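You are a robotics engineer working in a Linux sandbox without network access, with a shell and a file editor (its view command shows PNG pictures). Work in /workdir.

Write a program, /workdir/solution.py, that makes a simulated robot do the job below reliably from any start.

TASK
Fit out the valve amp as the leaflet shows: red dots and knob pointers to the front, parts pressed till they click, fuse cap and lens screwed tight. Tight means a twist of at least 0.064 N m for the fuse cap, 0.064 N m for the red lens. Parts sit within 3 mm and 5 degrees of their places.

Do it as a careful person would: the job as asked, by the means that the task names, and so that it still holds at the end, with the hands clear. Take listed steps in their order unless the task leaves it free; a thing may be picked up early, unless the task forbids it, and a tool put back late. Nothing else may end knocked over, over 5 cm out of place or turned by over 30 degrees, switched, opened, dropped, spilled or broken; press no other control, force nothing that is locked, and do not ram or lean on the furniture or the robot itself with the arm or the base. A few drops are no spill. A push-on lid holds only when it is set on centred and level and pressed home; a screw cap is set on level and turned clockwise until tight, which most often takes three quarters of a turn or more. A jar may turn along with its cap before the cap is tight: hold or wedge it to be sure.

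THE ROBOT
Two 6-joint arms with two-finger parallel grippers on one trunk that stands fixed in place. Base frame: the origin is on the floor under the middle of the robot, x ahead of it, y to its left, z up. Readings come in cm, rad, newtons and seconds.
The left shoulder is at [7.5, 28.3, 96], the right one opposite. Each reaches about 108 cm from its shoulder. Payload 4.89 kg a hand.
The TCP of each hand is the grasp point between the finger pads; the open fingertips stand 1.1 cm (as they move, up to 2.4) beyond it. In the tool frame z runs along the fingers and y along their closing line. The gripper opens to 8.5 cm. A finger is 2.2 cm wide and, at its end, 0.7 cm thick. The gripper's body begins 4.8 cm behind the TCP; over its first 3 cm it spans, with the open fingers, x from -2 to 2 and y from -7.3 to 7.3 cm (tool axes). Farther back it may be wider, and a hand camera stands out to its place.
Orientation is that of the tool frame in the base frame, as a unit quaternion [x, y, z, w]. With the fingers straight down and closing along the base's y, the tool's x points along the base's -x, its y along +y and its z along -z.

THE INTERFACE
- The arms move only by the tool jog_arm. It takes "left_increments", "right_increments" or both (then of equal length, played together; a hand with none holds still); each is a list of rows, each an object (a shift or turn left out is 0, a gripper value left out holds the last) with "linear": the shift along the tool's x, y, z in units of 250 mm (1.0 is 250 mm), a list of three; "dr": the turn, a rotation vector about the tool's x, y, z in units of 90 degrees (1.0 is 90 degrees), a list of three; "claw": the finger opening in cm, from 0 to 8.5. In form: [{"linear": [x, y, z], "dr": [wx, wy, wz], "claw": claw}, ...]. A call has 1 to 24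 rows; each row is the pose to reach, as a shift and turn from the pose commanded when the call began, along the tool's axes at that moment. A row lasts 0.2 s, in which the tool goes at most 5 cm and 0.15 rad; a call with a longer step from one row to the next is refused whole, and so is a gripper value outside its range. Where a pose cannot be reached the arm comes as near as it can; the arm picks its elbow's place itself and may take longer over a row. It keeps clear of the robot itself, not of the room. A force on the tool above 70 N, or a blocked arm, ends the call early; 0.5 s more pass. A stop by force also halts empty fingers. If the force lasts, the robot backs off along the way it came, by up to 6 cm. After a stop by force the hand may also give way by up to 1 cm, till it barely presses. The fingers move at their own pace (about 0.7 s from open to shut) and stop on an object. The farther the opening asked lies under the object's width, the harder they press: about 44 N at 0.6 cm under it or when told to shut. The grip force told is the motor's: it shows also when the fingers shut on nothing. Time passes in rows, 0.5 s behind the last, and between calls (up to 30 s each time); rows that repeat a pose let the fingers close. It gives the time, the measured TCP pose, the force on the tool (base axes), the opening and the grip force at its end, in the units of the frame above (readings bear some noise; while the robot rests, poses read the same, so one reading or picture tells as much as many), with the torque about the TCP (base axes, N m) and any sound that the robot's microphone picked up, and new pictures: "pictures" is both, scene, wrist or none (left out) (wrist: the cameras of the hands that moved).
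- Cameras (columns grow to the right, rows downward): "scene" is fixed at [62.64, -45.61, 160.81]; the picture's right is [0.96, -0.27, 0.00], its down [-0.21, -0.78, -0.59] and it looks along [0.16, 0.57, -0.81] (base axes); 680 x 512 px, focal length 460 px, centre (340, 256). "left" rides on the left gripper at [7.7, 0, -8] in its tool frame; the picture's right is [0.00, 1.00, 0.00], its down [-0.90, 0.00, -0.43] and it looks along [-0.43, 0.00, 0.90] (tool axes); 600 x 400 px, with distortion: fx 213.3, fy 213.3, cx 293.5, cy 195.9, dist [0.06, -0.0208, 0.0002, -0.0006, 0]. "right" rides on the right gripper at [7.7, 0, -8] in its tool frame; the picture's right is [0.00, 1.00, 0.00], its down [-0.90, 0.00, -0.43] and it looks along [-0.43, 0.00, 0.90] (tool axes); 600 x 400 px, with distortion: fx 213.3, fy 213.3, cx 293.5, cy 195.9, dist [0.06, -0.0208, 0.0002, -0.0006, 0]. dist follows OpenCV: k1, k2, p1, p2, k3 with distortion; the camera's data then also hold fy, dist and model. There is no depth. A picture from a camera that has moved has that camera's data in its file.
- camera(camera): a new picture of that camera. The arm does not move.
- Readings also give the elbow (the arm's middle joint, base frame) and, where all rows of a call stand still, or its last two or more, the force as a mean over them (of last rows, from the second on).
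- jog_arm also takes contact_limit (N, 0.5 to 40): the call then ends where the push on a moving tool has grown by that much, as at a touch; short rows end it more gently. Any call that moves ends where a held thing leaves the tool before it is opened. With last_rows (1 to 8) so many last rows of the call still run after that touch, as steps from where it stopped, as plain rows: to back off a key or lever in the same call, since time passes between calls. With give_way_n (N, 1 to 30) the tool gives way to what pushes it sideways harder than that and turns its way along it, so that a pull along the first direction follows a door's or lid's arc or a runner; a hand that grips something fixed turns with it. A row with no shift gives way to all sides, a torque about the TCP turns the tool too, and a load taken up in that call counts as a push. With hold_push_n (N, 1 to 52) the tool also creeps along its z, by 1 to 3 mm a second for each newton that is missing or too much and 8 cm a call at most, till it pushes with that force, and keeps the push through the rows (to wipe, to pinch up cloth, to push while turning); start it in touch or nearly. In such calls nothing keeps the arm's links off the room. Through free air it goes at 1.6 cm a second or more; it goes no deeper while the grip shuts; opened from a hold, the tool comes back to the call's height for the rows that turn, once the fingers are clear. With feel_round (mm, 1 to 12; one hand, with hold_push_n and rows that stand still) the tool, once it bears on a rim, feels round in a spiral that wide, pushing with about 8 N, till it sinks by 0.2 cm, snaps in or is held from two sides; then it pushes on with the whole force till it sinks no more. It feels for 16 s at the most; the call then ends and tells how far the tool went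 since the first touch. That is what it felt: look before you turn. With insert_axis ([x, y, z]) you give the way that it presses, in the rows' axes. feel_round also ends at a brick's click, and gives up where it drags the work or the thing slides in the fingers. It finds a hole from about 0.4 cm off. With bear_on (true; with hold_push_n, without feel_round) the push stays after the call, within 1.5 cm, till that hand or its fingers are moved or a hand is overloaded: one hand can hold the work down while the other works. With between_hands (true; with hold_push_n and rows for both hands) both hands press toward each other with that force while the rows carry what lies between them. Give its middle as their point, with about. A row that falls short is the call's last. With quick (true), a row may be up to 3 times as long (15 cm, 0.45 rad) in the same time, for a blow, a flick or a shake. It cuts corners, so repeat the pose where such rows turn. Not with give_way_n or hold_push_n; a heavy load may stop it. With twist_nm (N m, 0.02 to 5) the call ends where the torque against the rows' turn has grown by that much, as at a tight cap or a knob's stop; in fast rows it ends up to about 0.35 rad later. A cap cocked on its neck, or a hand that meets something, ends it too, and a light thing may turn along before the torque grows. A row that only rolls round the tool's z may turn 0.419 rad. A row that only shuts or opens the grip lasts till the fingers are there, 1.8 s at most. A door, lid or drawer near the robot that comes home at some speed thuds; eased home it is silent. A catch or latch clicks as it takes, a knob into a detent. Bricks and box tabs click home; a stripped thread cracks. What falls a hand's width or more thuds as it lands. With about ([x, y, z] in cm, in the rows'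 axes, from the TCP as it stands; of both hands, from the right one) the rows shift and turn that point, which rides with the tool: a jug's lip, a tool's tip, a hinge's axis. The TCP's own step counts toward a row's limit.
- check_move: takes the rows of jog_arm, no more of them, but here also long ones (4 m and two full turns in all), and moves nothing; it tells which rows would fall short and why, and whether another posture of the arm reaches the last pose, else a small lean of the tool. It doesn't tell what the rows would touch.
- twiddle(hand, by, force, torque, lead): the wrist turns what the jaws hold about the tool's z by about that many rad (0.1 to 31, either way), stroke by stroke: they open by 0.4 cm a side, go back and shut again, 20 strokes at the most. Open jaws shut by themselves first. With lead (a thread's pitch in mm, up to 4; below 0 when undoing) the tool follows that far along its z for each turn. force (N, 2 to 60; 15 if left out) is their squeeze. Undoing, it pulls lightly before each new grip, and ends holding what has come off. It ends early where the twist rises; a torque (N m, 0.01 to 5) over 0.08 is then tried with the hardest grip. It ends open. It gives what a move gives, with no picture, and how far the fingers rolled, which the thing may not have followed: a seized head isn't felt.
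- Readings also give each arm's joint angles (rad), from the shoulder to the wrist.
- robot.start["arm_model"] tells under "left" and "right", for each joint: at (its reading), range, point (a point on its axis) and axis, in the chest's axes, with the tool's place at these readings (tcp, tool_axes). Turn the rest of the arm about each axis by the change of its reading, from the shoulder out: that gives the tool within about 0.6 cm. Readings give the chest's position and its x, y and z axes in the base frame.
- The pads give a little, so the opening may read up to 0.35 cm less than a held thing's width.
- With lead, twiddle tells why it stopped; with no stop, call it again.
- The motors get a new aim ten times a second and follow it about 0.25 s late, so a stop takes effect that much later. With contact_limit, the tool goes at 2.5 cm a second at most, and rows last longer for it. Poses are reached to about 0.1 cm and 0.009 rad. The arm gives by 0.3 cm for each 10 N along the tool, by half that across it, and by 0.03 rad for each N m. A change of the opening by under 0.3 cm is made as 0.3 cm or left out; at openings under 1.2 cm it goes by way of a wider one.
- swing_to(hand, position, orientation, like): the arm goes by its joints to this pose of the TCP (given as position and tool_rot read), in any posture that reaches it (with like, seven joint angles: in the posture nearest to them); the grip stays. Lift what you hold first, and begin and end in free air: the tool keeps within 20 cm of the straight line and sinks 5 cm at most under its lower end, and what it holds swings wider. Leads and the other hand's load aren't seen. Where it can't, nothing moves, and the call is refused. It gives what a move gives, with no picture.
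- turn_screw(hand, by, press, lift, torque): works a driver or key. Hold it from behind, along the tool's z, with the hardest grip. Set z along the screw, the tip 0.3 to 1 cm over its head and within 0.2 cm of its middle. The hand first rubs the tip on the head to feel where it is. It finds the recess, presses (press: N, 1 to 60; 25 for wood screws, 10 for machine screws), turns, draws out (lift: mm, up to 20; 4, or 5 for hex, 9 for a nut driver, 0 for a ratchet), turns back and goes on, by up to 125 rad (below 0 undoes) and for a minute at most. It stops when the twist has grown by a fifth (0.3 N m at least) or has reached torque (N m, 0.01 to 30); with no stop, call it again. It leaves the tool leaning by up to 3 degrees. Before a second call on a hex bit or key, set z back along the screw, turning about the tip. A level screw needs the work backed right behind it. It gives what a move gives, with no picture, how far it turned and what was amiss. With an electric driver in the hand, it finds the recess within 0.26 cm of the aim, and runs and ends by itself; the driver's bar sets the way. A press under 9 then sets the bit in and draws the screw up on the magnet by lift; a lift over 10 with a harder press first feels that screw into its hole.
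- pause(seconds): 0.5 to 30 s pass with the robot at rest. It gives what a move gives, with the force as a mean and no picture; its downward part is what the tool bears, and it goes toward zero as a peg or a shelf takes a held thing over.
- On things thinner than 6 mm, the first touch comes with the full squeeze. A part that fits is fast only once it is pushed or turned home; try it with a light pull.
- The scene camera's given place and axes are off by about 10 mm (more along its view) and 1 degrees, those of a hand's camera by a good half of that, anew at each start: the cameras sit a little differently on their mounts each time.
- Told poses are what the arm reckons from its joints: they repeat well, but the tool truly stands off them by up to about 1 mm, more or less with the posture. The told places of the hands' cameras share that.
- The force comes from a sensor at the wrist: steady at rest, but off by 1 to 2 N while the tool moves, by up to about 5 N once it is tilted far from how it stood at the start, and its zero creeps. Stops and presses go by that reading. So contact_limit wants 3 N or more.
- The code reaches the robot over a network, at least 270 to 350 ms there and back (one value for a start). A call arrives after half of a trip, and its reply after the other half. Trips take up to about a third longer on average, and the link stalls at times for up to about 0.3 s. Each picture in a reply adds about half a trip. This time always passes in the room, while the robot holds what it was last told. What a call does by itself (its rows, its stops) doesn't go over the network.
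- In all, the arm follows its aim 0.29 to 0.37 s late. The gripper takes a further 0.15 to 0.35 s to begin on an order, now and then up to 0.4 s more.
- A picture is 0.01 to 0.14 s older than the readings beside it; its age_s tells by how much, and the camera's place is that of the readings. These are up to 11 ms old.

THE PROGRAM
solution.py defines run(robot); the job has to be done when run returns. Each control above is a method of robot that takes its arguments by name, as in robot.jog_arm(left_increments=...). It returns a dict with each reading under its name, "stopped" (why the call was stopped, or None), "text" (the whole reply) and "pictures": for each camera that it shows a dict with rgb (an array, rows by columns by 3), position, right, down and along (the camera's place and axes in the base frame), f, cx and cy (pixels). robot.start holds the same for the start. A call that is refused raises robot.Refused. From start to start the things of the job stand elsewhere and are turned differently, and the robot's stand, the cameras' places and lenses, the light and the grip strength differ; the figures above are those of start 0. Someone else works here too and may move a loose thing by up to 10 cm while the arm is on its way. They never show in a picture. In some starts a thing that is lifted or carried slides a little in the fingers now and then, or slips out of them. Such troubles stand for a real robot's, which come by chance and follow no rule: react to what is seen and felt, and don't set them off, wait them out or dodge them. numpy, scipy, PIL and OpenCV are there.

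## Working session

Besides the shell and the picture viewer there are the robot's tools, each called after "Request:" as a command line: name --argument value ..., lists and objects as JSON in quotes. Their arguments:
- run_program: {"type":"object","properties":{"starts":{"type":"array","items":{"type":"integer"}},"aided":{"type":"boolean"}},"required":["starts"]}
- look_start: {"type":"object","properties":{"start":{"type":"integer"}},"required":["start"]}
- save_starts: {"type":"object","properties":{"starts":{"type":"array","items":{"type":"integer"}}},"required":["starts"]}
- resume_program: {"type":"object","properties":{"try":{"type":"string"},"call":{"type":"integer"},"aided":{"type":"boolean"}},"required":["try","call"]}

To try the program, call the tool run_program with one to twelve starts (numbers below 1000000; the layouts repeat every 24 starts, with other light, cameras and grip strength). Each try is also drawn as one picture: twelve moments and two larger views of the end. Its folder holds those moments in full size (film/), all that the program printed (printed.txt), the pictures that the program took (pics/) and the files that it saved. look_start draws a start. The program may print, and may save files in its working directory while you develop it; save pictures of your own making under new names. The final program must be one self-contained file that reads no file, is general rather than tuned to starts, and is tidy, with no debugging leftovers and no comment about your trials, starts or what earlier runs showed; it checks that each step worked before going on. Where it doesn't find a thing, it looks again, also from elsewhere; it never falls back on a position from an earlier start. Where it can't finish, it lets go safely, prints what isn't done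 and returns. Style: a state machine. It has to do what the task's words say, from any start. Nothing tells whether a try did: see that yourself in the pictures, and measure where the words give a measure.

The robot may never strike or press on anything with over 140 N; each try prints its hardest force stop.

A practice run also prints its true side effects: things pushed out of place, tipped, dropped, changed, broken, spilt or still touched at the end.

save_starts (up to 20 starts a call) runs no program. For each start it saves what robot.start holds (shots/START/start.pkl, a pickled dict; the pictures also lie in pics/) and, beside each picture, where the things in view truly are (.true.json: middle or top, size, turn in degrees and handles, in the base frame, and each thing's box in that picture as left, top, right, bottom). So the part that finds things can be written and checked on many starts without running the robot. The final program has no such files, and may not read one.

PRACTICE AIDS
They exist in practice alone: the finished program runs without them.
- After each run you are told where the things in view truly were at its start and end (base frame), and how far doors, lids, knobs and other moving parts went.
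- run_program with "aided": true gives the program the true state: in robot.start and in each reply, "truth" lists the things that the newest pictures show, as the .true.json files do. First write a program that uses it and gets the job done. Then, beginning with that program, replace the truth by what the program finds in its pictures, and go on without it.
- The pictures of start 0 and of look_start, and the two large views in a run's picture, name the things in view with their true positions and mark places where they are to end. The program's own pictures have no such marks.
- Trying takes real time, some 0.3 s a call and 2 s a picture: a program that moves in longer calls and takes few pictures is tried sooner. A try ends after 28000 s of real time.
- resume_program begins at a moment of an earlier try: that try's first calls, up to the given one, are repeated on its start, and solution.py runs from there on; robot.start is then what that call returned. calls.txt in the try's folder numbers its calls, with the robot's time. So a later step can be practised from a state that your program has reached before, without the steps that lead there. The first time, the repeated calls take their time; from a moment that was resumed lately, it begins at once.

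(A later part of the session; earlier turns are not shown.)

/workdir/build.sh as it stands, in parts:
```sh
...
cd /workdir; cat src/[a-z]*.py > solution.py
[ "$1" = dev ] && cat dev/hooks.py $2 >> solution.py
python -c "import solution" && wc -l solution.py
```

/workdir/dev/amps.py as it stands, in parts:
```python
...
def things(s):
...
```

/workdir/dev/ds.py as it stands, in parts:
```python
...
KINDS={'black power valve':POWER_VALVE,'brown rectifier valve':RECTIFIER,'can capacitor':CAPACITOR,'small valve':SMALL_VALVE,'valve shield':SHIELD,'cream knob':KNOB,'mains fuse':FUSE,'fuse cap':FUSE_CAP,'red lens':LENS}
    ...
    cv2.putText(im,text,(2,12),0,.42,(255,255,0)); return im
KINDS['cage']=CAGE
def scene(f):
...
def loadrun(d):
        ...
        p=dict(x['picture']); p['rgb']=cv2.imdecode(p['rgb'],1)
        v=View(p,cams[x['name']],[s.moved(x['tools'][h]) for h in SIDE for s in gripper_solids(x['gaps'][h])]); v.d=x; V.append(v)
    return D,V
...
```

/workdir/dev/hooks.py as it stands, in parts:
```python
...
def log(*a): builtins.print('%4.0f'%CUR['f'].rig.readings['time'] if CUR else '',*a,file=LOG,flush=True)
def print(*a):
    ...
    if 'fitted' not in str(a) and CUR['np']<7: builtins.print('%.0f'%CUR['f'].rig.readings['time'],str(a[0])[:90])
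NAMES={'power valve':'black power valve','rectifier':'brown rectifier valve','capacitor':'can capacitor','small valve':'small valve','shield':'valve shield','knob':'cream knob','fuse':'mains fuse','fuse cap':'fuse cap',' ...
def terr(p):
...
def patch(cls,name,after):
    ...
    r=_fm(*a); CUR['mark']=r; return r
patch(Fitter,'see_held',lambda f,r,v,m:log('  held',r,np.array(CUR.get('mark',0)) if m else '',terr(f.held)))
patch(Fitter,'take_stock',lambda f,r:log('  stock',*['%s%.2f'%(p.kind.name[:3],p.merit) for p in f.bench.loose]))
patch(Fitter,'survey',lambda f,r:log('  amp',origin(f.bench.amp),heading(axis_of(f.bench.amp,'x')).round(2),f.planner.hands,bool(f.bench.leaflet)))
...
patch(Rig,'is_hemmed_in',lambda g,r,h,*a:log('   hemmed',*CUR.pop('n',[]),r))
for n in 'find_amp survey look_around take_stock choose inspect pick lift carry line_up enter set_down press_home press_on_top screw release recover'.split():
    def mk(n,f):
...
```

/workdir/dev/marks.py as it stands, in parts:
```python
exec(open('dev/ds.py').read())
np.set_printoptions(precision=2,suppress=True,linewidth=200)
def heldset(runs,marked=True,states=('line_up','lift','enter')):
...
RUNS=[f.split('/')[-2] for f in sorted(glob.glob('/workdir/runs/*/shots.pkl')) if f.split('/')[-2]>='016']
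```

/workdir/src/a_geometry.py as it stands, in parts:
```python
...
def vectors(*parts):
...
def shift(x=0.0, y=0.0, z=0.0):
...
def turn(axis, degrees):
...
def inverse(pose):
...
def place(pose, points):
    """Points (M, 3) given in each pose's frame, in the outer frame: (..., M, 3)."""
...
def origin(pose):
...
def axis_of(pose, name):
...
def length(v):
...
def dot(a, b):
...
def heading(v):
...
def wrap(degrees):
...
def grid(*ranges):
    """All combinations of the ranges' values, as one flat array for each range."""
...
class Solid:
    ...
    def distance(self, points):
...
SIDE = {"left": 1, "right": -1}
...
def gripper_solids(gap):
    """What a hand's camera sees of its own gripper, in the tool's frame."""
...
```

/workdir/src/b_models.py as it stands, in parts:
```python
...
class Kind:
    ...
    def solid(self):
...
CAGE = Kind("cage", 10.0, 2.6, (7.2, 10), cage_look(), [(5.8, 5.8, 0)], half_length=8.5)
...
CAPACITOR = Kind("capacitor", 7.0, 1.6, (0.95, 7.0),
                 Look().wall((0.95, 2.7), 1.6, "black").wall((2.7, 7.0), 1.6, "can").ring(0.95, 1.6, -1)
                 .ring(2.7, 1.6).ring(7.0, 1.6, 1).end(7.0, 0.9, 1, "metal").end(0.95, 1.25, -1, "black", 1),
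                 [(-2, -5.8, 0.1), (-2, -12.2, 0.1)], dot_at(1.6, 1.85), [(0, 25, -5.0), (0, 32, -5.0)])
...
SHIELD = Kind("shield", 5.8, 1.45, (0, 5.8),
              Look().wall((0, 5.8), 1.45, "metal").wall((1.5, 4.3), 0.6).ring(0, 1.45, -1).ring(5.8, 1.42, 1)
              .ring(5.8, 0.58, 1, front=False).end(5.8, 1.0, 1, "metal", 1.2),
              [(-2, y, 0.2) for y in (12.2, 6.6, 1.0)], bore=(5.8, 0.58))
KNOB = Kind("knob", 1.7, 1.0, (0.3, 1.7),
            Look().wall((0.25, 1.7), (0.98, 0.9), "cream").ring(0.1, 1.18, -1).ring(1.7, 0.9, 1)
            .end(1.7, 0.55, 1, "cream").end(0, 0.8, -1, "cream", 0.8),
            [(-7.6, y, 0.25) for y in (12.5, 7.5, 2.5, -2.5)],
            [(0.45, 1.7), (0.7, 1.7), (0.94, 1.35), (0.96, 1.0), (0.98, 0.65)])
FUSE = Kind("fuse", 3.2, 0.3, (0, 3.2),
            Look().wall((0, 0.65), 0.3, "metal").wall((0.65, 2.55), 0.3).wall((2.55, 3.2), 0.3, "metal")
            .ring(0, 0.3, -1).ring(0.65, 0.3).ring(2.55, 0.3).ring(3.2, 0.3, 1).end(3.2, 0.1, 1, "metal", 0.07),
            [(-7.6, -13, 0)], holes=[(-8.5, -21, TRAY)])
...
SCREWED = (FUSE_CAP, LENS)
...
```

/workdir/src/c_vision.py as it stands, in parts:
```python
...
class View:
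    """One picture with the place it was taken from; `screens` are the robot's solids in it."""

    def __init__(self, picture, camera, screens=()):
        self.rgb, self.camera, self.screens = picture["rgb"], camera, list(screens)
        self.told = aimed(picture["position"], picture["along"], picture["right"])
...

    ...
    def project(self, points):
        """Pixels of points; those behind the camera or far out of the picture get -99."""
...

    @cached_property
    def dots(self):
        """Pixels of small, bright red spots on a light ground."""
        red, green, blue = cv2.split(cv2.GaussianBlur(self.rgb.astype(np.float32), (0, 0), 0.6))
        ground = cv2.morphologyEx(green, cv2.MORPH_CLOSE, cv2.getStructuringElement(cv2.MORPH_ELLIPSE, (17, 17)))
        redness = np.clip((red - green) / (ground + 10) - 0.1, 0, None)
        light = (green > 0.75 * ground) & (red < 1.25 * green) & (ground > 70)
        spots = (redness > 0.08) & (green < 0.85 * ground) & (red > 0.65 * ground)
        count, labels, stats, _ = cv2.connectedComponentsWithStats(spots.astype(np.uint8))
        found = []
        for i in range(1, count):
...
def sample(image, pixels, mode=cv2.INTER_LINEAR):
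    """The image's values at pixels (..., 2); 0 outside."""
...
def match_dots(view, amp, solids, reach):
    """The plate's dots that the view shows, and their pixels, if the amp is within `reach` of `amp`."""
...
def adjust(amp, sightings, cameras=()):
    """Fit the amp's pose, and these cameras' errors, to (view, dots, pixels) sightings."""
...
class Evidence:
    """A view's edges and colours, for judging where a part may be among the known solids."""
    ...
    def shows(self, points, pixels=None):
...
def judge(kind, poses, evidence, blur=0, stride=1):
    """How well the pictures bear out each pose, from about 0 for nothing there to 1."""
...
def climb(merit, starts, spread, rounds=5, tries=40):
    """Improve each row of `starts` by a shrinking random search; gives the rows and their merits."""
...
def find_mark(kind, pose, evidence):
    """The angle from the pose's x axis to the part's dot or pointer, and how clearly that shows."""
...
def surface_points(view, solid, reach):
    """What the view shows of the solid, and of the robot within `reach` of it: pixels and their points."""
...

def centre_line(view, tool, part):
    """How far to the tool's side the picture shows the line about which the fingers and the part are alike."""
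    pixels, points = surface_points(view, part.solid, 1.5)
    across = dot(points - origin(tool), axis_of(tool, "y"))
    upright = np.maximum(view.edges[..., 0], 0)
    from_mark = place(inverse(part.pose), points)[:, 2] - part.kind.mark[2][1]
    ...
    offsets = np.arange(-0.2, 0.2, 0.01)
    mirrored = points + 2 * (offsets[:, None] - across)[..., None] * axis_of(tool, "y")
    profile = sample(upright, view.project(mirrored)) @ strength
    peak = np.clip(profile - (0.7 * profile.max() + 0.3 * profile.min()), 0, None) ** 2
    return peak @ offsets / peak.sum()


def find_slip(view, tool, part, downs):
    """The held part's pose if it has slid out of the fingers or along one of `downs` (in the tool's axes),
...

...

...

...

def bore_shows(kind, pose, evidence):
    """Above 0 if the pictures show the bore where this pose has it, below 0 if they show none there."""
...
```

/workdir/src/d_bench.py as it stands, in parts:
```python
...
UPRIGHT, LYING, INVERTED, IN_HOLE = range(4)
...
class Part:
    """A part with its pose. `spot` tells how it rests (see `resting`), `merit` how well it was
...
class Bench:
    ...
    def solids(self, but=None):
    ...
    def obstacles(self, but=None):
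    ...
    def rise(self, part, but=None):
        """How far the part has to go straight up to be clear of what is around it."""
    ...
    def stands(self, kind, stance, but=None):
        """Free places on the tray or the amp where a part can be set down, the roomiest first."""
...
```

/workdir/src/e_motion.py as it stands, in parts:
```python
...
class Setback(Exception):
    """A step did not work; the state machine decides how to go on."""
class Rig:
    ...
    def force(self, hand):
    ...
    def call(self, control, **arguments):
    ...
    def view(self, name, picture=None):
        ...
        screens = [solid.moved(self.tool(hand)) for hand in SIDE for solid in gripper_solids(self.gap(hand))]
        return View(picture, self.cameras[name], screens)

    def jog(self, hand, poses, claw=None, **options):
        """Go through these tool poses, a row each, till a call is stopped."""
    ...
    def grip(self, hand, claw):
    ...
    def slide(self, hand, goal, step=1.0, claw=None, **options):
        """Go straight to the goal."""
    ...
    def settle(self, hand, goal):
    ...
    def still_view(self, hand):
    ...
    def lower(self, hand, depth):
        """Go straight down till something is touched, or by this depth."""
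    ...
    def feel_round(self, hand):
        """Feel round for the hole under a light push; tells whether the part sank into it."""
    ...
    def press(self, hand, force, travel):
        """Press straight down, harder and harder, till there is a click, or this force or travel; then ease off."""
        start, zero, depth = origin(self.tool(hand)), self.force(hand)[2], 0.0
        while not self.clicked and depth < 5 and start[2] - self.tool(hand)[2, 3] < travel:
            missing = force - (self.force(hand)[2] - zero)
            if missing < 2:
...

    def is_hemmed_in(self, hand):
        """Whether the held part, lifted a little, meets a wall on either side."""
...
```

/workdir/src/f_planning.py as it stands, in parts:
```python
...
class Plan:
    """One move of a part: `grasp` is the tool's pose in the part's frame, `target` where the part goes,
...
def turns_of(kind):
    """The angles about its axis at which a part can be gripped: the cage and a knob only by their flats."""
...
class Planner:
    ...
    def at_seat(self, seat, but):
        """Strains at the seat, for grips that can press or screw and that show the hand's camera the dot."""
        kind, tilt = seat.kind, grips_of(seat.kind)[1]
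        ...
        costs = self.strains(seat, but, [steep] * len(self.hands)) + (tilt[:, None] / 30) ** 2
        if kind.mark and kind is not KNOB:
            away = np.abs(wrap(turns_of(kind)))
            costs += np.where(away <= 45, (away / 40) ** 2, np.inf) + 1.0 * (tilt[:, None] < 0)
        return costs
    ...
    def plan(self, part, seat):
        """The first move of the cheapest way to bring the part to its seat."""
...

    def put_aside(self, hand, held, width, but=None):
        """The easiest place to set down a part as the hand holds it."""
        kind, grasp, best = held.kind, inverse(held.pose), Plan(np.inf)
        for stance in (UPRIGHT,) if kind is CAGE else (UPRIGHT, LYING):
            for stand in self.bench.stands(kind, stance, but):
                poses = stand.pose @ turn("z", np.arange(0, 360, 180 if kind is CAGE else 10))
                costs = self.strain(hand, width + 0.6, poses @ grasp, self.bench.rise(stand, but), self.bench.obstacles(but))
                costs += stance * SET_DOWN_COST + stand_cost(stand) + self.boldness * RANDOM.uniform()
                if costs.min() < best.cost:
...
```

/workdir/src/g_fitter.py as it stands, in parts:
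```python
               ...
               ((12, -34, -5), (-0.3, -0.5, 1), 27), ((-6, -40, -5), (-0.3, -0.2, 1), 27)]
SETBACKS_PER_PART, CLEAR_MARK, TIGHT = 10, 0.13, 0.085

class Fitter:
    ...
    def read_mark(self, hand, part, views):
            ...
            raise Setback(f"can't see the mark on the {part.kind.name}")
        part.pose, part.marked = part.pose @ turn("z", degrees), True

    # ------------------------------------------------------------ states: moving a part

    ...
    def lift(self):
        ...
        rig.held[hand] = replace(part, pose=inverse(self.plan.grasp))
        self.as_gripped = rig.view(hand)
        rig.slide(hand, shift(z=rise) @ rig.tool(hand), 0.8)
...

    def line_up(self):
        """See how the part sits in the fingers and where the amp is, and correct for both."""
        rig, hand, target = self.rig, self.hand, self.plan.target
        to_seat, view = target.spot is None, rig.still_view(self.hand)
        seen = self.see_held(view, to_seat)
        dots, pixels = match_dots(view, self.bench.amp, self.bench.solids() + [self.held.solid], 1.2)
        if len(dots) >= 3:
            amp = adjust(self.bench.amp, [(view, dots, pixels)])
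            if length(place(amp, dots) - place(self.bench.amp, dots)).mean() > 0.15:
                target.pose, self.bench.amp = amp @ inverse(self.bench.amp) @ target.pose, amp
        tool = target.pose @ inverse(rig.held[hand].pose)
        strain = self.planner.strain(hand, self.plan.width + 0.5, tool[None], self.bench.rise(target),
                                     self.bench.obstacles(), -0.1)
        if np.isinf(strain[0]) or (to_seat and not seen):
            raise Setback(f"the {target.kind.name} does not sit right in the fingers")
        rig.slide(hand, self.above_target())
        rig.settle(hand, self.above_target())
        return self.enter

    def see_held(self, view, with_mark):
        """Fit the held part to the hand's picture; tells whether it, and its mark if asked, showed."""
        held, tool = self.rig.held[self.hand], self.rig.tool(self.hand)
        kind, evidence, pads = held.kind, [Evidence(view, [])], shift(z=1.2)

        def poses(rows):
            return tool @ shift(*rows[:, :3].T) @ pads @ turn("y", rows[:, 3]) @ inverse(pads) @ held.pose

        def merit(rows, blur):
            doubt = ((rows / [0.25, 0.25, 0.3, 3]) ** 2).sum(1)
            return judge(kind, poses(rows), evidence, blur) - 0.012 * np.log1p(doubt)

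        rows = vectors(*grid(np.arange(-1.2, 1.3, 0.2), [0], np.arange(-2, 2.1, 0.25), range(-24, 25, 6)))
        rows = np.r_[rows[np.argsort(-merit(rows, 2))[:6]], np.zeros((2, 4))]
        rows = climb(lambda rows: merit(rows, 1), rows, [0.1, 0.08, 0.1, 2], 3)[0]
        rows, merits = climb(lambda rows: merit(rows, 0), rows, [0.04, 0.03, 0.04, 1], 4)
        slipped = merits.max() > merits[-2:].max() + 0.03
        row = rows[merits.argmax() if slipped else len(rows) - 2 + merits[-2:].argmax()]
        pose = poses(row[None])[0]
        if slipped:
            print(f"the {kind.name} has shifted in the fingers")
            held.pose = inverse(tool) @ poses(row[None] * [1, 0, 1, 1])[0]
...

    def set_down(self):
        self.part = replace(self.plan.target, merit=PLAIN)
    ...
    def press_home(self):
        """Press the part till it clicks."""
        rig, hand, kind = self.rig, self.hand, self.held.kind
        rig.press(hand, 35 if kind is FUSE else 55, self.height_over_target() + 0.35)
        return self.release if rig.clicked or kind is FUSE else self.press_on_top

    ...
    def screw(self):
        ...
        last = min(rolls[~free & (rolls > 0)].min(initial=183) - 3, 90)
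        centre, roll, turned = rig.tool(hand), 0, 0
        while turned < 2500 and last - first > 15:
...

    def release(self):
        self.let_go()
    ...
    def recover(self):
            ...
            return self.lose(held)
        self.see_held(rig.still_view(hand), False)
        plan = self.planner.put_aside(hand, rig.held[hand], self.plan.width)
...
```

```bash
cd /workdir && python - <<'EOF'
p='src/c_vision.py'; s=open(p).read()
a=s.index('def find_slip('); b=s.index('def bore_shows')
s=s[:a]+'''def find_slip(kind, held, before, now):
    """The pose in the tool's frame of a part that was gripped at `held`, from the hand's views then and now.

    It is looked for lower down and farther out of the fingers; None means that it has stayed in place."""
    pixels, points = surface_points(before, kind.solid.moved(before.tool @ held), 0.2)
    own = np.flatnonzero(np.min([solid.distance(points) for solid in before.screens], 0) > 0.15)[::2]
    pattern, points = sample(before.texture, pixels[own]), place(inverse(before.tool), points[own])
    evidence, trust = Evidence(now, []), 0.2 if kind in (SHIELD, FUSE) else 0.8

    def slips(rows):
        return shift(*rows[:, :3].T) @ shift(z=1.2) @ turn("y", rows[:, 3]) @ shift(z=-1.2)

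    def merit(rows):
        moved = place(now.tool @ slips(rows), points)
        found = sample(now.texture, now.project(moved)) * evidence.shows(moved)[..., None]
        alike = (pattern * found).sum((1, 2)) / np.sqrt((pattern ** 2).sum() * (found ** 2).sum((1, 2)) + 1e-6)
        doubt = np.log1p((rows[:, 3] / 4) ** 2 + (rows[:, 1] / 0.1) ** 2)
        return trust * alike + judge(kind, now.tool @ slips(rows) @ held, [evidence]) - 0.02 * doubt

    ways = [0] + [np.arctan2(-view.tool[2, 0], -view.tool[2, 2]) for view in (before, now)]
    far, way, tilt = grid(np.arange(0.4, 2.5, 0.1), np.linspace(min(ways), max(ways), 9), range(-12, 13, 6))
    rows = np.unique(vectors(far * np.sin(way), 0, far * np.cos(way), tilt).round(1), axis=0)
    rows, merits = climb(merit, np.r_[np.zeros((1, 4)), rows[np.argsort(-merit(rows))[:5]]], [0.05, 0.03, 0.06, 1], 4)
    best = rows[merits.argmax()] * [1, 0, 1, 1]
    if length(best[:3]) > 0.3 and merits.max() > merits[0] + 0.07:
        return slips(best[None])[0] @ held


'''+s[b:]
s=s.replace('def centre_line(view, tool, part):','def centre_line(view, part):').replace('''    pixels, points = surface_points(view, part.solid, 1.5)
    across = dot(points - origin(tool), axis_of(tool, "y"))''','''    pixels, points = surface_points(view, part.solid, 1.5)
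    side = axis_of(view.tool, "y")
    across = dot(points - origin(view.tool), side)''').replace('[..., None] * axis_of(tool, "y")','[..., None] * side').replace("return peak @ offsets / peak.sum()","return side * (peak @ offsets) / peak.sum()").replace("How far to the tool's side the picture shows the line about which the fingers and the part are alike.","The shift from the tool's middle to where the picture has the line between the held part's two sides.")
s=s.replace('''    """One picture with the place it was taken from; `screens` are the robot's solids in it."""

    def __init__(self, picture, camera, screens=()):
        self.rgb, self.camera, self.screens = picture["rgb"], camera, list(screens)''','''    """One picture with the place it was taken from; `screens` are the robot's solids in it."""

    def __init__(self, picture, camera, screens, tool=None):
        self.rgb, self.camera, self.screens, self.tool = picture["rgb"], camera, screens, tool''')
s=s.replace('''    @cached_property
    def commonness(self):''','''    @cached_property
    def texture(self):
        """Fine detail, with its contrast evened out."""
        tones = self.tones * np.float32([1, 1.5, 1.5])
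        detail = cv2.GaussianBlur(tones, (0, 0), 0.5) - cv2.GaussianBlur(tones, (0, 0), 2)
        contrast = np.sqrt(cv2.GaussianBlur(dot(detail, detail), (0, 0), 2) + 0.05 ** 2)
        return np.dstack([detail / contrast[..., None], 2 * self.edges])

    @cached_property
    def commonness(self):''')
open(p,'w').write(s)

p='src/e_motion.py'; s=open(p).read()
s=s.replace("return View(picture, self.cameras[name], screens)","return View(picture, self.cameras[name], screens, self.tool(name) if name in SIDE else None)")
s=s.replace('''        start, zero, depth = origin(self.tool(hand)), self.force(hand)[2], 0.0
''','''        start, depth = origin(self.tool(hand)), 0.0
''').replace("missing = force - (self.force(hand)[2] - zero)","missing = force - self.force(hand)[2]")
s=s.replace('''    def is_hemmed_in(''','''    def twist(self, hand):
        """The torque against a clockwise turn, as a mean of several readings."""
        return -np.mean([self.call("pause", seconds=0.5)[hand + "_moment"][2] for _ in range(3)])

    def is_hemmed_in(''')
open(p,'w').write(s)

p='src/f_planning.py'; s=open(p).read()
s=s.replace('''        if kind.mark and kind is not KNOB:
            away = np.abs(wrap(turns_of(kind)))
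            costs += np.where(away <= 45, (away / 40) ** 2, np.inf) + 1.0 * (tilt[:, None] < 0)''','''        if kind.mark:
            away = np.abs(wrap(turns_of(kind)))
            costs += np.where(away <= (15 if kind is KNOB else 30), (away / 20) ** 2, np.inf) + 1.0 * (tilt[:, None] < 0)''').replace("show the hand's camera the dot.","show the hand's camera the mark.")
s=s.replace('''    def put_aside(self, hand, held, width, but=None):
        """The easiest place to set down a part as the hand holds it."""
        kind, grasp, best = held.kind, inverse(held.pose), Plan(np.inf)
        for stance in (UPRIGHT,) if kind is CAGE else (UPRIGHT, LYING):
            for stand in self.bench.stands(kind, stance, but):
''','''    def put_aside(self, hand, held, width, but=None):
        """The easiest place to set down a part as the hand holds it."""
        kind, grasp, best = held.kind, inverse(held.pose), Plan(np.inf)
        for stance in (UPRIGHT,) if kind is CAGE else (UPRIGHT, LYING):
            for stand in self.bench.stands(kind, stance, but):
                if but and length(stand.middle - but.middle) < 2:
                    continue
''')
open(p,'w').write(s)

p='src/g_fitter.py'; s=open(p).read()
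a=s.index('    def line_up(self):'); b=s.index('    def set_down(self):')
s=s[:a]+'''    def line_up(self):
        """See how the part sits in the fingers and where the amp is, and correct for both."""
        rig, hand, target = self.rig, self.hand, self.plan.target
        view = rig.still_view(hand)
        self.follow_slip(view)
        if target.spot is None and target.kind.mark:
            self.follow_mark(view)
        dots, pixels = match_dots(view, self.bench.amp, self.bench.solids() + [self.held.solid], 1.2)
        if len(dots) >= 3:
            amp = adjust(self.bench.amp, [(view, dots, pixels)])
            if length(place(amp, dots) - place(self.bench.amp, dots)).mean() > 0.15:
                target.pose, self.bench.amp = amp @ inverse(self.bench.amp) @ target.pose, amp
        tool = target.pose @ inverse(rig.held[hand].pose)
        strain = self.planner.strain(hand, self.plan.width + 0.5, tool[None], self.bench.rise(target),
                                     self.bench.obstacles(), -0.1)
        if np.isinf(strain[0]):
            raise Setback(f"the {target.kind.name} does not sit right in the fingers")
        rig.slide(hand, self.above_target())
        rig.settle(hand, self.above_target())
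        return self.enter

    def follow_slip(self, view):
        held = self.rig.held[self.hand]
        pose = find_slip(held.kind, *self.as_gripped, view)
        if pose is not None:
            print(f"the {held.kind.name} has slid in the fingers")
            held.pose = pose

    def follow_mark(self, view):
        """Measure where the held part's mark points; gives the angle by which that differs from what was thought."""
        held = self.held
        degrees, clarity = find_mark(held.kind, shift(*centre_line(view, held)) @ held.pose, [Evidence(view, [])])
        if clarity < CLEAR_MARK or abs(degrees) > 20:
            raise Setback(f"the mark on the {held.kind.name} does not show at its place")
        self.rig.held[self.hand].pose = self.rig.held[self.hand].pose @ turn("z", degrees)
        return degrees

    def height_over_target(self):
        return self.held.pose[2, 3] - self.plan.target.pose[2, 3]

    def felt_at(self, height):
        """The part is felt to be this high over its target: it has slid in the fingers by the difference."""
        pose = shift(z=height - self.height_over_target()) @ self.held.pose
        self.rig.held[self.hand].pose = inverse(self.rig.tool(self.hand)) @ pose

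    def enter(self):
        """Lower the part onto its target, feeling for the way in where it catches."""
        rig, hand, target = self.rig, self.hand, self.plan.target
        kind, to_seat = target.kind, target.spot is None
        flat = not to_seat and target.stance != IN_HOLE
        near_enough = 1.0 if flat or (to_seat and kind in SCREWED) else 0.8 if to_seat and kind is CAPACITOR else 0.55
        rig.clicked = False
        if not rig.lower(hand, self.height_over_target() + 1.8)["stopped"]:
            raise Setback(f"the {kind.name} meets nothing at its place")
        self.check_hold()
        if to_seat and self.height_over_target() > 0.3:
            rig.press(hand, 7, self.height_over_target())
        if self.height_over_target() < -0.25:
            self.felt_at(0)
        elif self.height_over_target() > near_enough and not rig.clicked and not flat:
            if kind is not SHIELD and self.height_over_target() < 2.2 and rig.is_hemmed_in(hand):
                self.felt_at(near_enough / 2)
            elif rig.feel_round(hand):
                rig.lower(hand, self.height_over_target() + 0.5)
        if self.height_over_target() > near_enough and not rig.clicked:
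            raise Setback(f"the {kind.name} catches on something")
        if not to_seat:
            return self.set_down
        return self.screw if kind in SCREWED else self.release if kind is FUSE else self.square_up

    def square_up(self):
        """Turn the part, where it stands in its seat, till its mark is straight to the front."""
        rig, hand = self.rig, self.hand
        for _ in range(3 if self.held.kind.mark and not rig.clicked else 0):
            self.follow_mark(rig.still_view(hand))
            askew = wrap(heading(axis_of(self.plan.target.pose, "x")) - heading(axis_of(self.held.pose, "x")))
            if abs(askew) < 1.2:
                break
            axis = shift(*origin(self.held.pose))
            rig.slide(hand, axis @ turn("z", askew) @ inverse(axis) @ rig.tool(hand))
        return self.press_home

'''+s[b:]
s=s.replace('''        """Measure where the held part's mark points; gives the angle by which that differs from what was thought."""''','''        """Measure where the held part's mark points."""''').replace('''turn("z", degrees)
        return degrees
''','''turn("z", degrees)
''')
s=s.replace('''        rig, hand, kind = self.rig, self.hand, self.held.kind
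        rig.press(hand, 35 if kind is FUSE else 55, self.height_over_target() + 0.35)
        return self.release if rig.clicked or kind is FUSE else self.press_on_top''','''        self.rig.press(self.hand, 55, self.height_over_target() + 0.4)
        return self.release if self.rig.clicked else self.press_on_top''')
s=s.replace("self.as_gripped = rig.view(hand)","self.as_gripped = rig.held[hand].pose, rig.view(hand)")
s=s.replace("self.see_held(rig.still_view(hand), False)","self.follow_slip(rig.still_view(hand))")
a=s.index('        centre, roll, turned = rig.tool(hand), 0, 0'); b=s.index('    def release(self):')
s=s[:a]+'''        centre, roll, turned, zeros = rig.tool(hand), 0, 0, [rig.twist(hand)]
        while turned < 3000 and last - first > 15:
            stroke = centre @ turn("z", np.linspace(roll, last, int((last - roll) / 7.5) + 2)[1:])
            if rig.jog(hand, shift(z=-0.12) @ stroke, twist_nm=0.06)["stopped"] and self.tighten(np.mean(zeros)):
                if self.height_over_target() > 0.35:
                    raise Setback(f"the {kind.name} sits cocked on its thread")
                return self.release
            centre[:3, 3] = origin(rig.tool(hand)) + 0.008 * rig.force(hand) * [1, 1, 0]
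            rig.grip(hand, kind.width + 0.9)
            roll, turned = first, turned + last - roll
            rig.slide(hand, centre @ turn("z", roll))
            rig.settle(hand, centre @ turn("z", roll))
            zeros.append(rig.twist(hand))
            rig.grip(hand, kind.width - 0.4)
            self.check_hold()
        raise Setback(f"the {kind.name} does not get tight")

    def tighten(self, zero):
        """Turn on, little by little; tells whether the part came to bear the twist that makes it tight."""
        for _ in range(8):
            if self.rig.twist(self.hand) - zero > TIGHT:
                return True
            self.rig.jog(self.hand, self.rig.tool(self.hand) @ turn("z", [0.8, 1.6, 1.6]))
        return False

'''+s[b:]
s=s.replace("SETBACKS_PER_PART, CLEAR_MARK, TIGHT = 10, 0.13, 0.085","SETBACKS_PER_PART, CLEAR_MARK, TIGHT = 10, 0.13, 0.095")
open(p,'w').write(s)

p='dev/hooks.py'; s=open(p).read()
a=s.index("patch(Fitter,'see_held'"); b=s.index("patch(Fitter,'take_stock'")
s=s[:a]+'''patch(Fitter,'follow_mark',lambda f,r,v:log('  held mark',np.array(CUR.get('mark',0)),terr(f.held)))
patch(Fitter,'follow_slip',lambda f,r,v:(f.plan.target.spot is None and f.held.kind.mark) or log('  held',terr(f.held)))
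patch(Fitter,'felt_at',lambda f,r,h:log('  FELT',h,terr(f.held)))
patch(Rig,'twist',lambda g,r,h:CUR.setdefault('tw',[]).append('%.3f'%r))
patch(Fitter,'tighten',lambda f,r,z:log('  tighten zero%.3f'%z,*CUR.pop('tw'),r))
'''+s[b:]
s=s.replace("enter set_down","enter square_up set_down").replace("'cage':'cage'","'cage':'valve guard'")
open(p,'w').write(s)
p='dev/ds.py'; s=open(p).read()
s=s.replace("for s in gripper_solids(x['gaps'][h])]); v.d=x","for s in gripper_solids(x['gaps'][h])],x['tools'].get(x['name'])); v.d=x").replace("KINDS['cage']=CAGE","KINDS['cage']=KINDS['valve guard']=CAGE")
open(p,'w').write(s)
EOF
cat > dev/slips.py <<'EOF'
exec(open('dev/marks.py').read())
last=None; R={}
for v,p in heldset(sys.argv[1:] or RUNS,False,('line_up','lift')):
    if v.d['state']=='lift': last=v
    elif last and last.d['held'][0]==p.kind.name and v.d['time']-last.d['time']<60:
        t0=time.time(); P=find_slip(p.kind,last.d['held'][1],last,v); e=p.t['centre']-Part(p.kind,v.tool@last.d['held'][1]).middle
        R[p.kind.name]=R.get(p.kind.name,0)+1
        if P is not None or length(e)>.4: print(p.run,v.d['time'],p.kind.name,'true',e@v.tool[:3,:3],'est',P is not None and Part(p.kind,P).middle-Part(p.kind,last.d['held'][1]).middle,'down',-v.tool[2,:3],'%.1fs'%(time.time()-t0))
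        last=None
print(R)
EOF
python dev/slips.py; grep -n "twist_nm" runs/017_start0/calls.txt | head -3 | cut -c1-300
cat > /tmp/t.py <<'EOF'
exec(open('dev/marks.py').read())
for f in sorted(glob.glob('shots/*/pics/000_scene.true.json')):
    import json; s=int(f.split('/')[1])
    if s>23: continue
    exec(open('dev/amps.py').read().split("if __name__")[0]); c,yaw=amp(s)
    print(s,[(place(turn('z',-yaw),[[*(np.array(t['centre'][:2])-c),0]])[0][:2].round(1).tolist()) for t in things(s) if 'capac' in t['name'] and t['tilt']<10],[t['centre'][2] for t in things(s) if t['name'] in('fuse cap','red lens')],end='; ')
EOF
python /tmp/t.py
```

```text
017_start0 1609.7 fuse true [-0.09 -0.02  0.02] est [-0.24  0.    2.07] down [-0. -0.  1.] 0.1s
017_start12 894.4 shield true [-0.22 -0.03  0.03] est [-0.35  0.    0.24] down [ 0.5  -0.    0.86] 0.7s
017_start12 1792.3 shield true [ 0.47  0.02 -0.09] est False down [-0.  0.  1.] 0.4s
017_start12 2230.6 shield true [ 0.53 -0.09 -0.17] est False down [0.01 0.   1.  ] 0.4s
{'power valve': 4, 'rectifier': 2, 'capacitor': 9, 'small valve': 6, 'shield': 49, 'knob': 4, 'fuse': 1}
0 [] []; 1 [] []; 10 [[0.0, 25.0]] []; 11 [] [75.6]; 12 [[0.0, 25.0]] []; 13 [] []; 14 [] []; 15 [[0.0, 25.0]] []; 16 [] []; 17 [] []; 18 [] []; 19 [] [75.6]; 2 [] [75.6]; 20 [] [75.6]; 21 [[-0.5, 38.5]] []; 22 [] []; 23 [] []; 3 [] []; 4 [] [75.6]; 5 [] []; 6 [[0.0, 25.0]] []; 7 [] []; 8 [] [75.6]; 9 [] []; 
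```

```bash
cd /workdir && ls && wc -l src/*.py && cat build.sh
```

```text
build.sh
dev
log.txt
pics
runs
shots
solution.py
src
start0
tools_list.py
v
   269 src/a_geometry.py
   241 src/b_models.py
   394 src/c_vision.py
   235 src/d_bench.py
   235 src/e_motion.py
   172 src/f_planning.py
   472 src/g_fitter.py
  2018 total
#!/bin/sh
# ./build.sh -> final file; ./build.sh dev [extra.py] -> with logging hooks
cd /workdir; cat src/[a-z]*.py > solution.py
[ "$1" = dev ] && cat dev/hooks.py $2 >> solution.py
python -c "import solution" && wc -l solution.py
```

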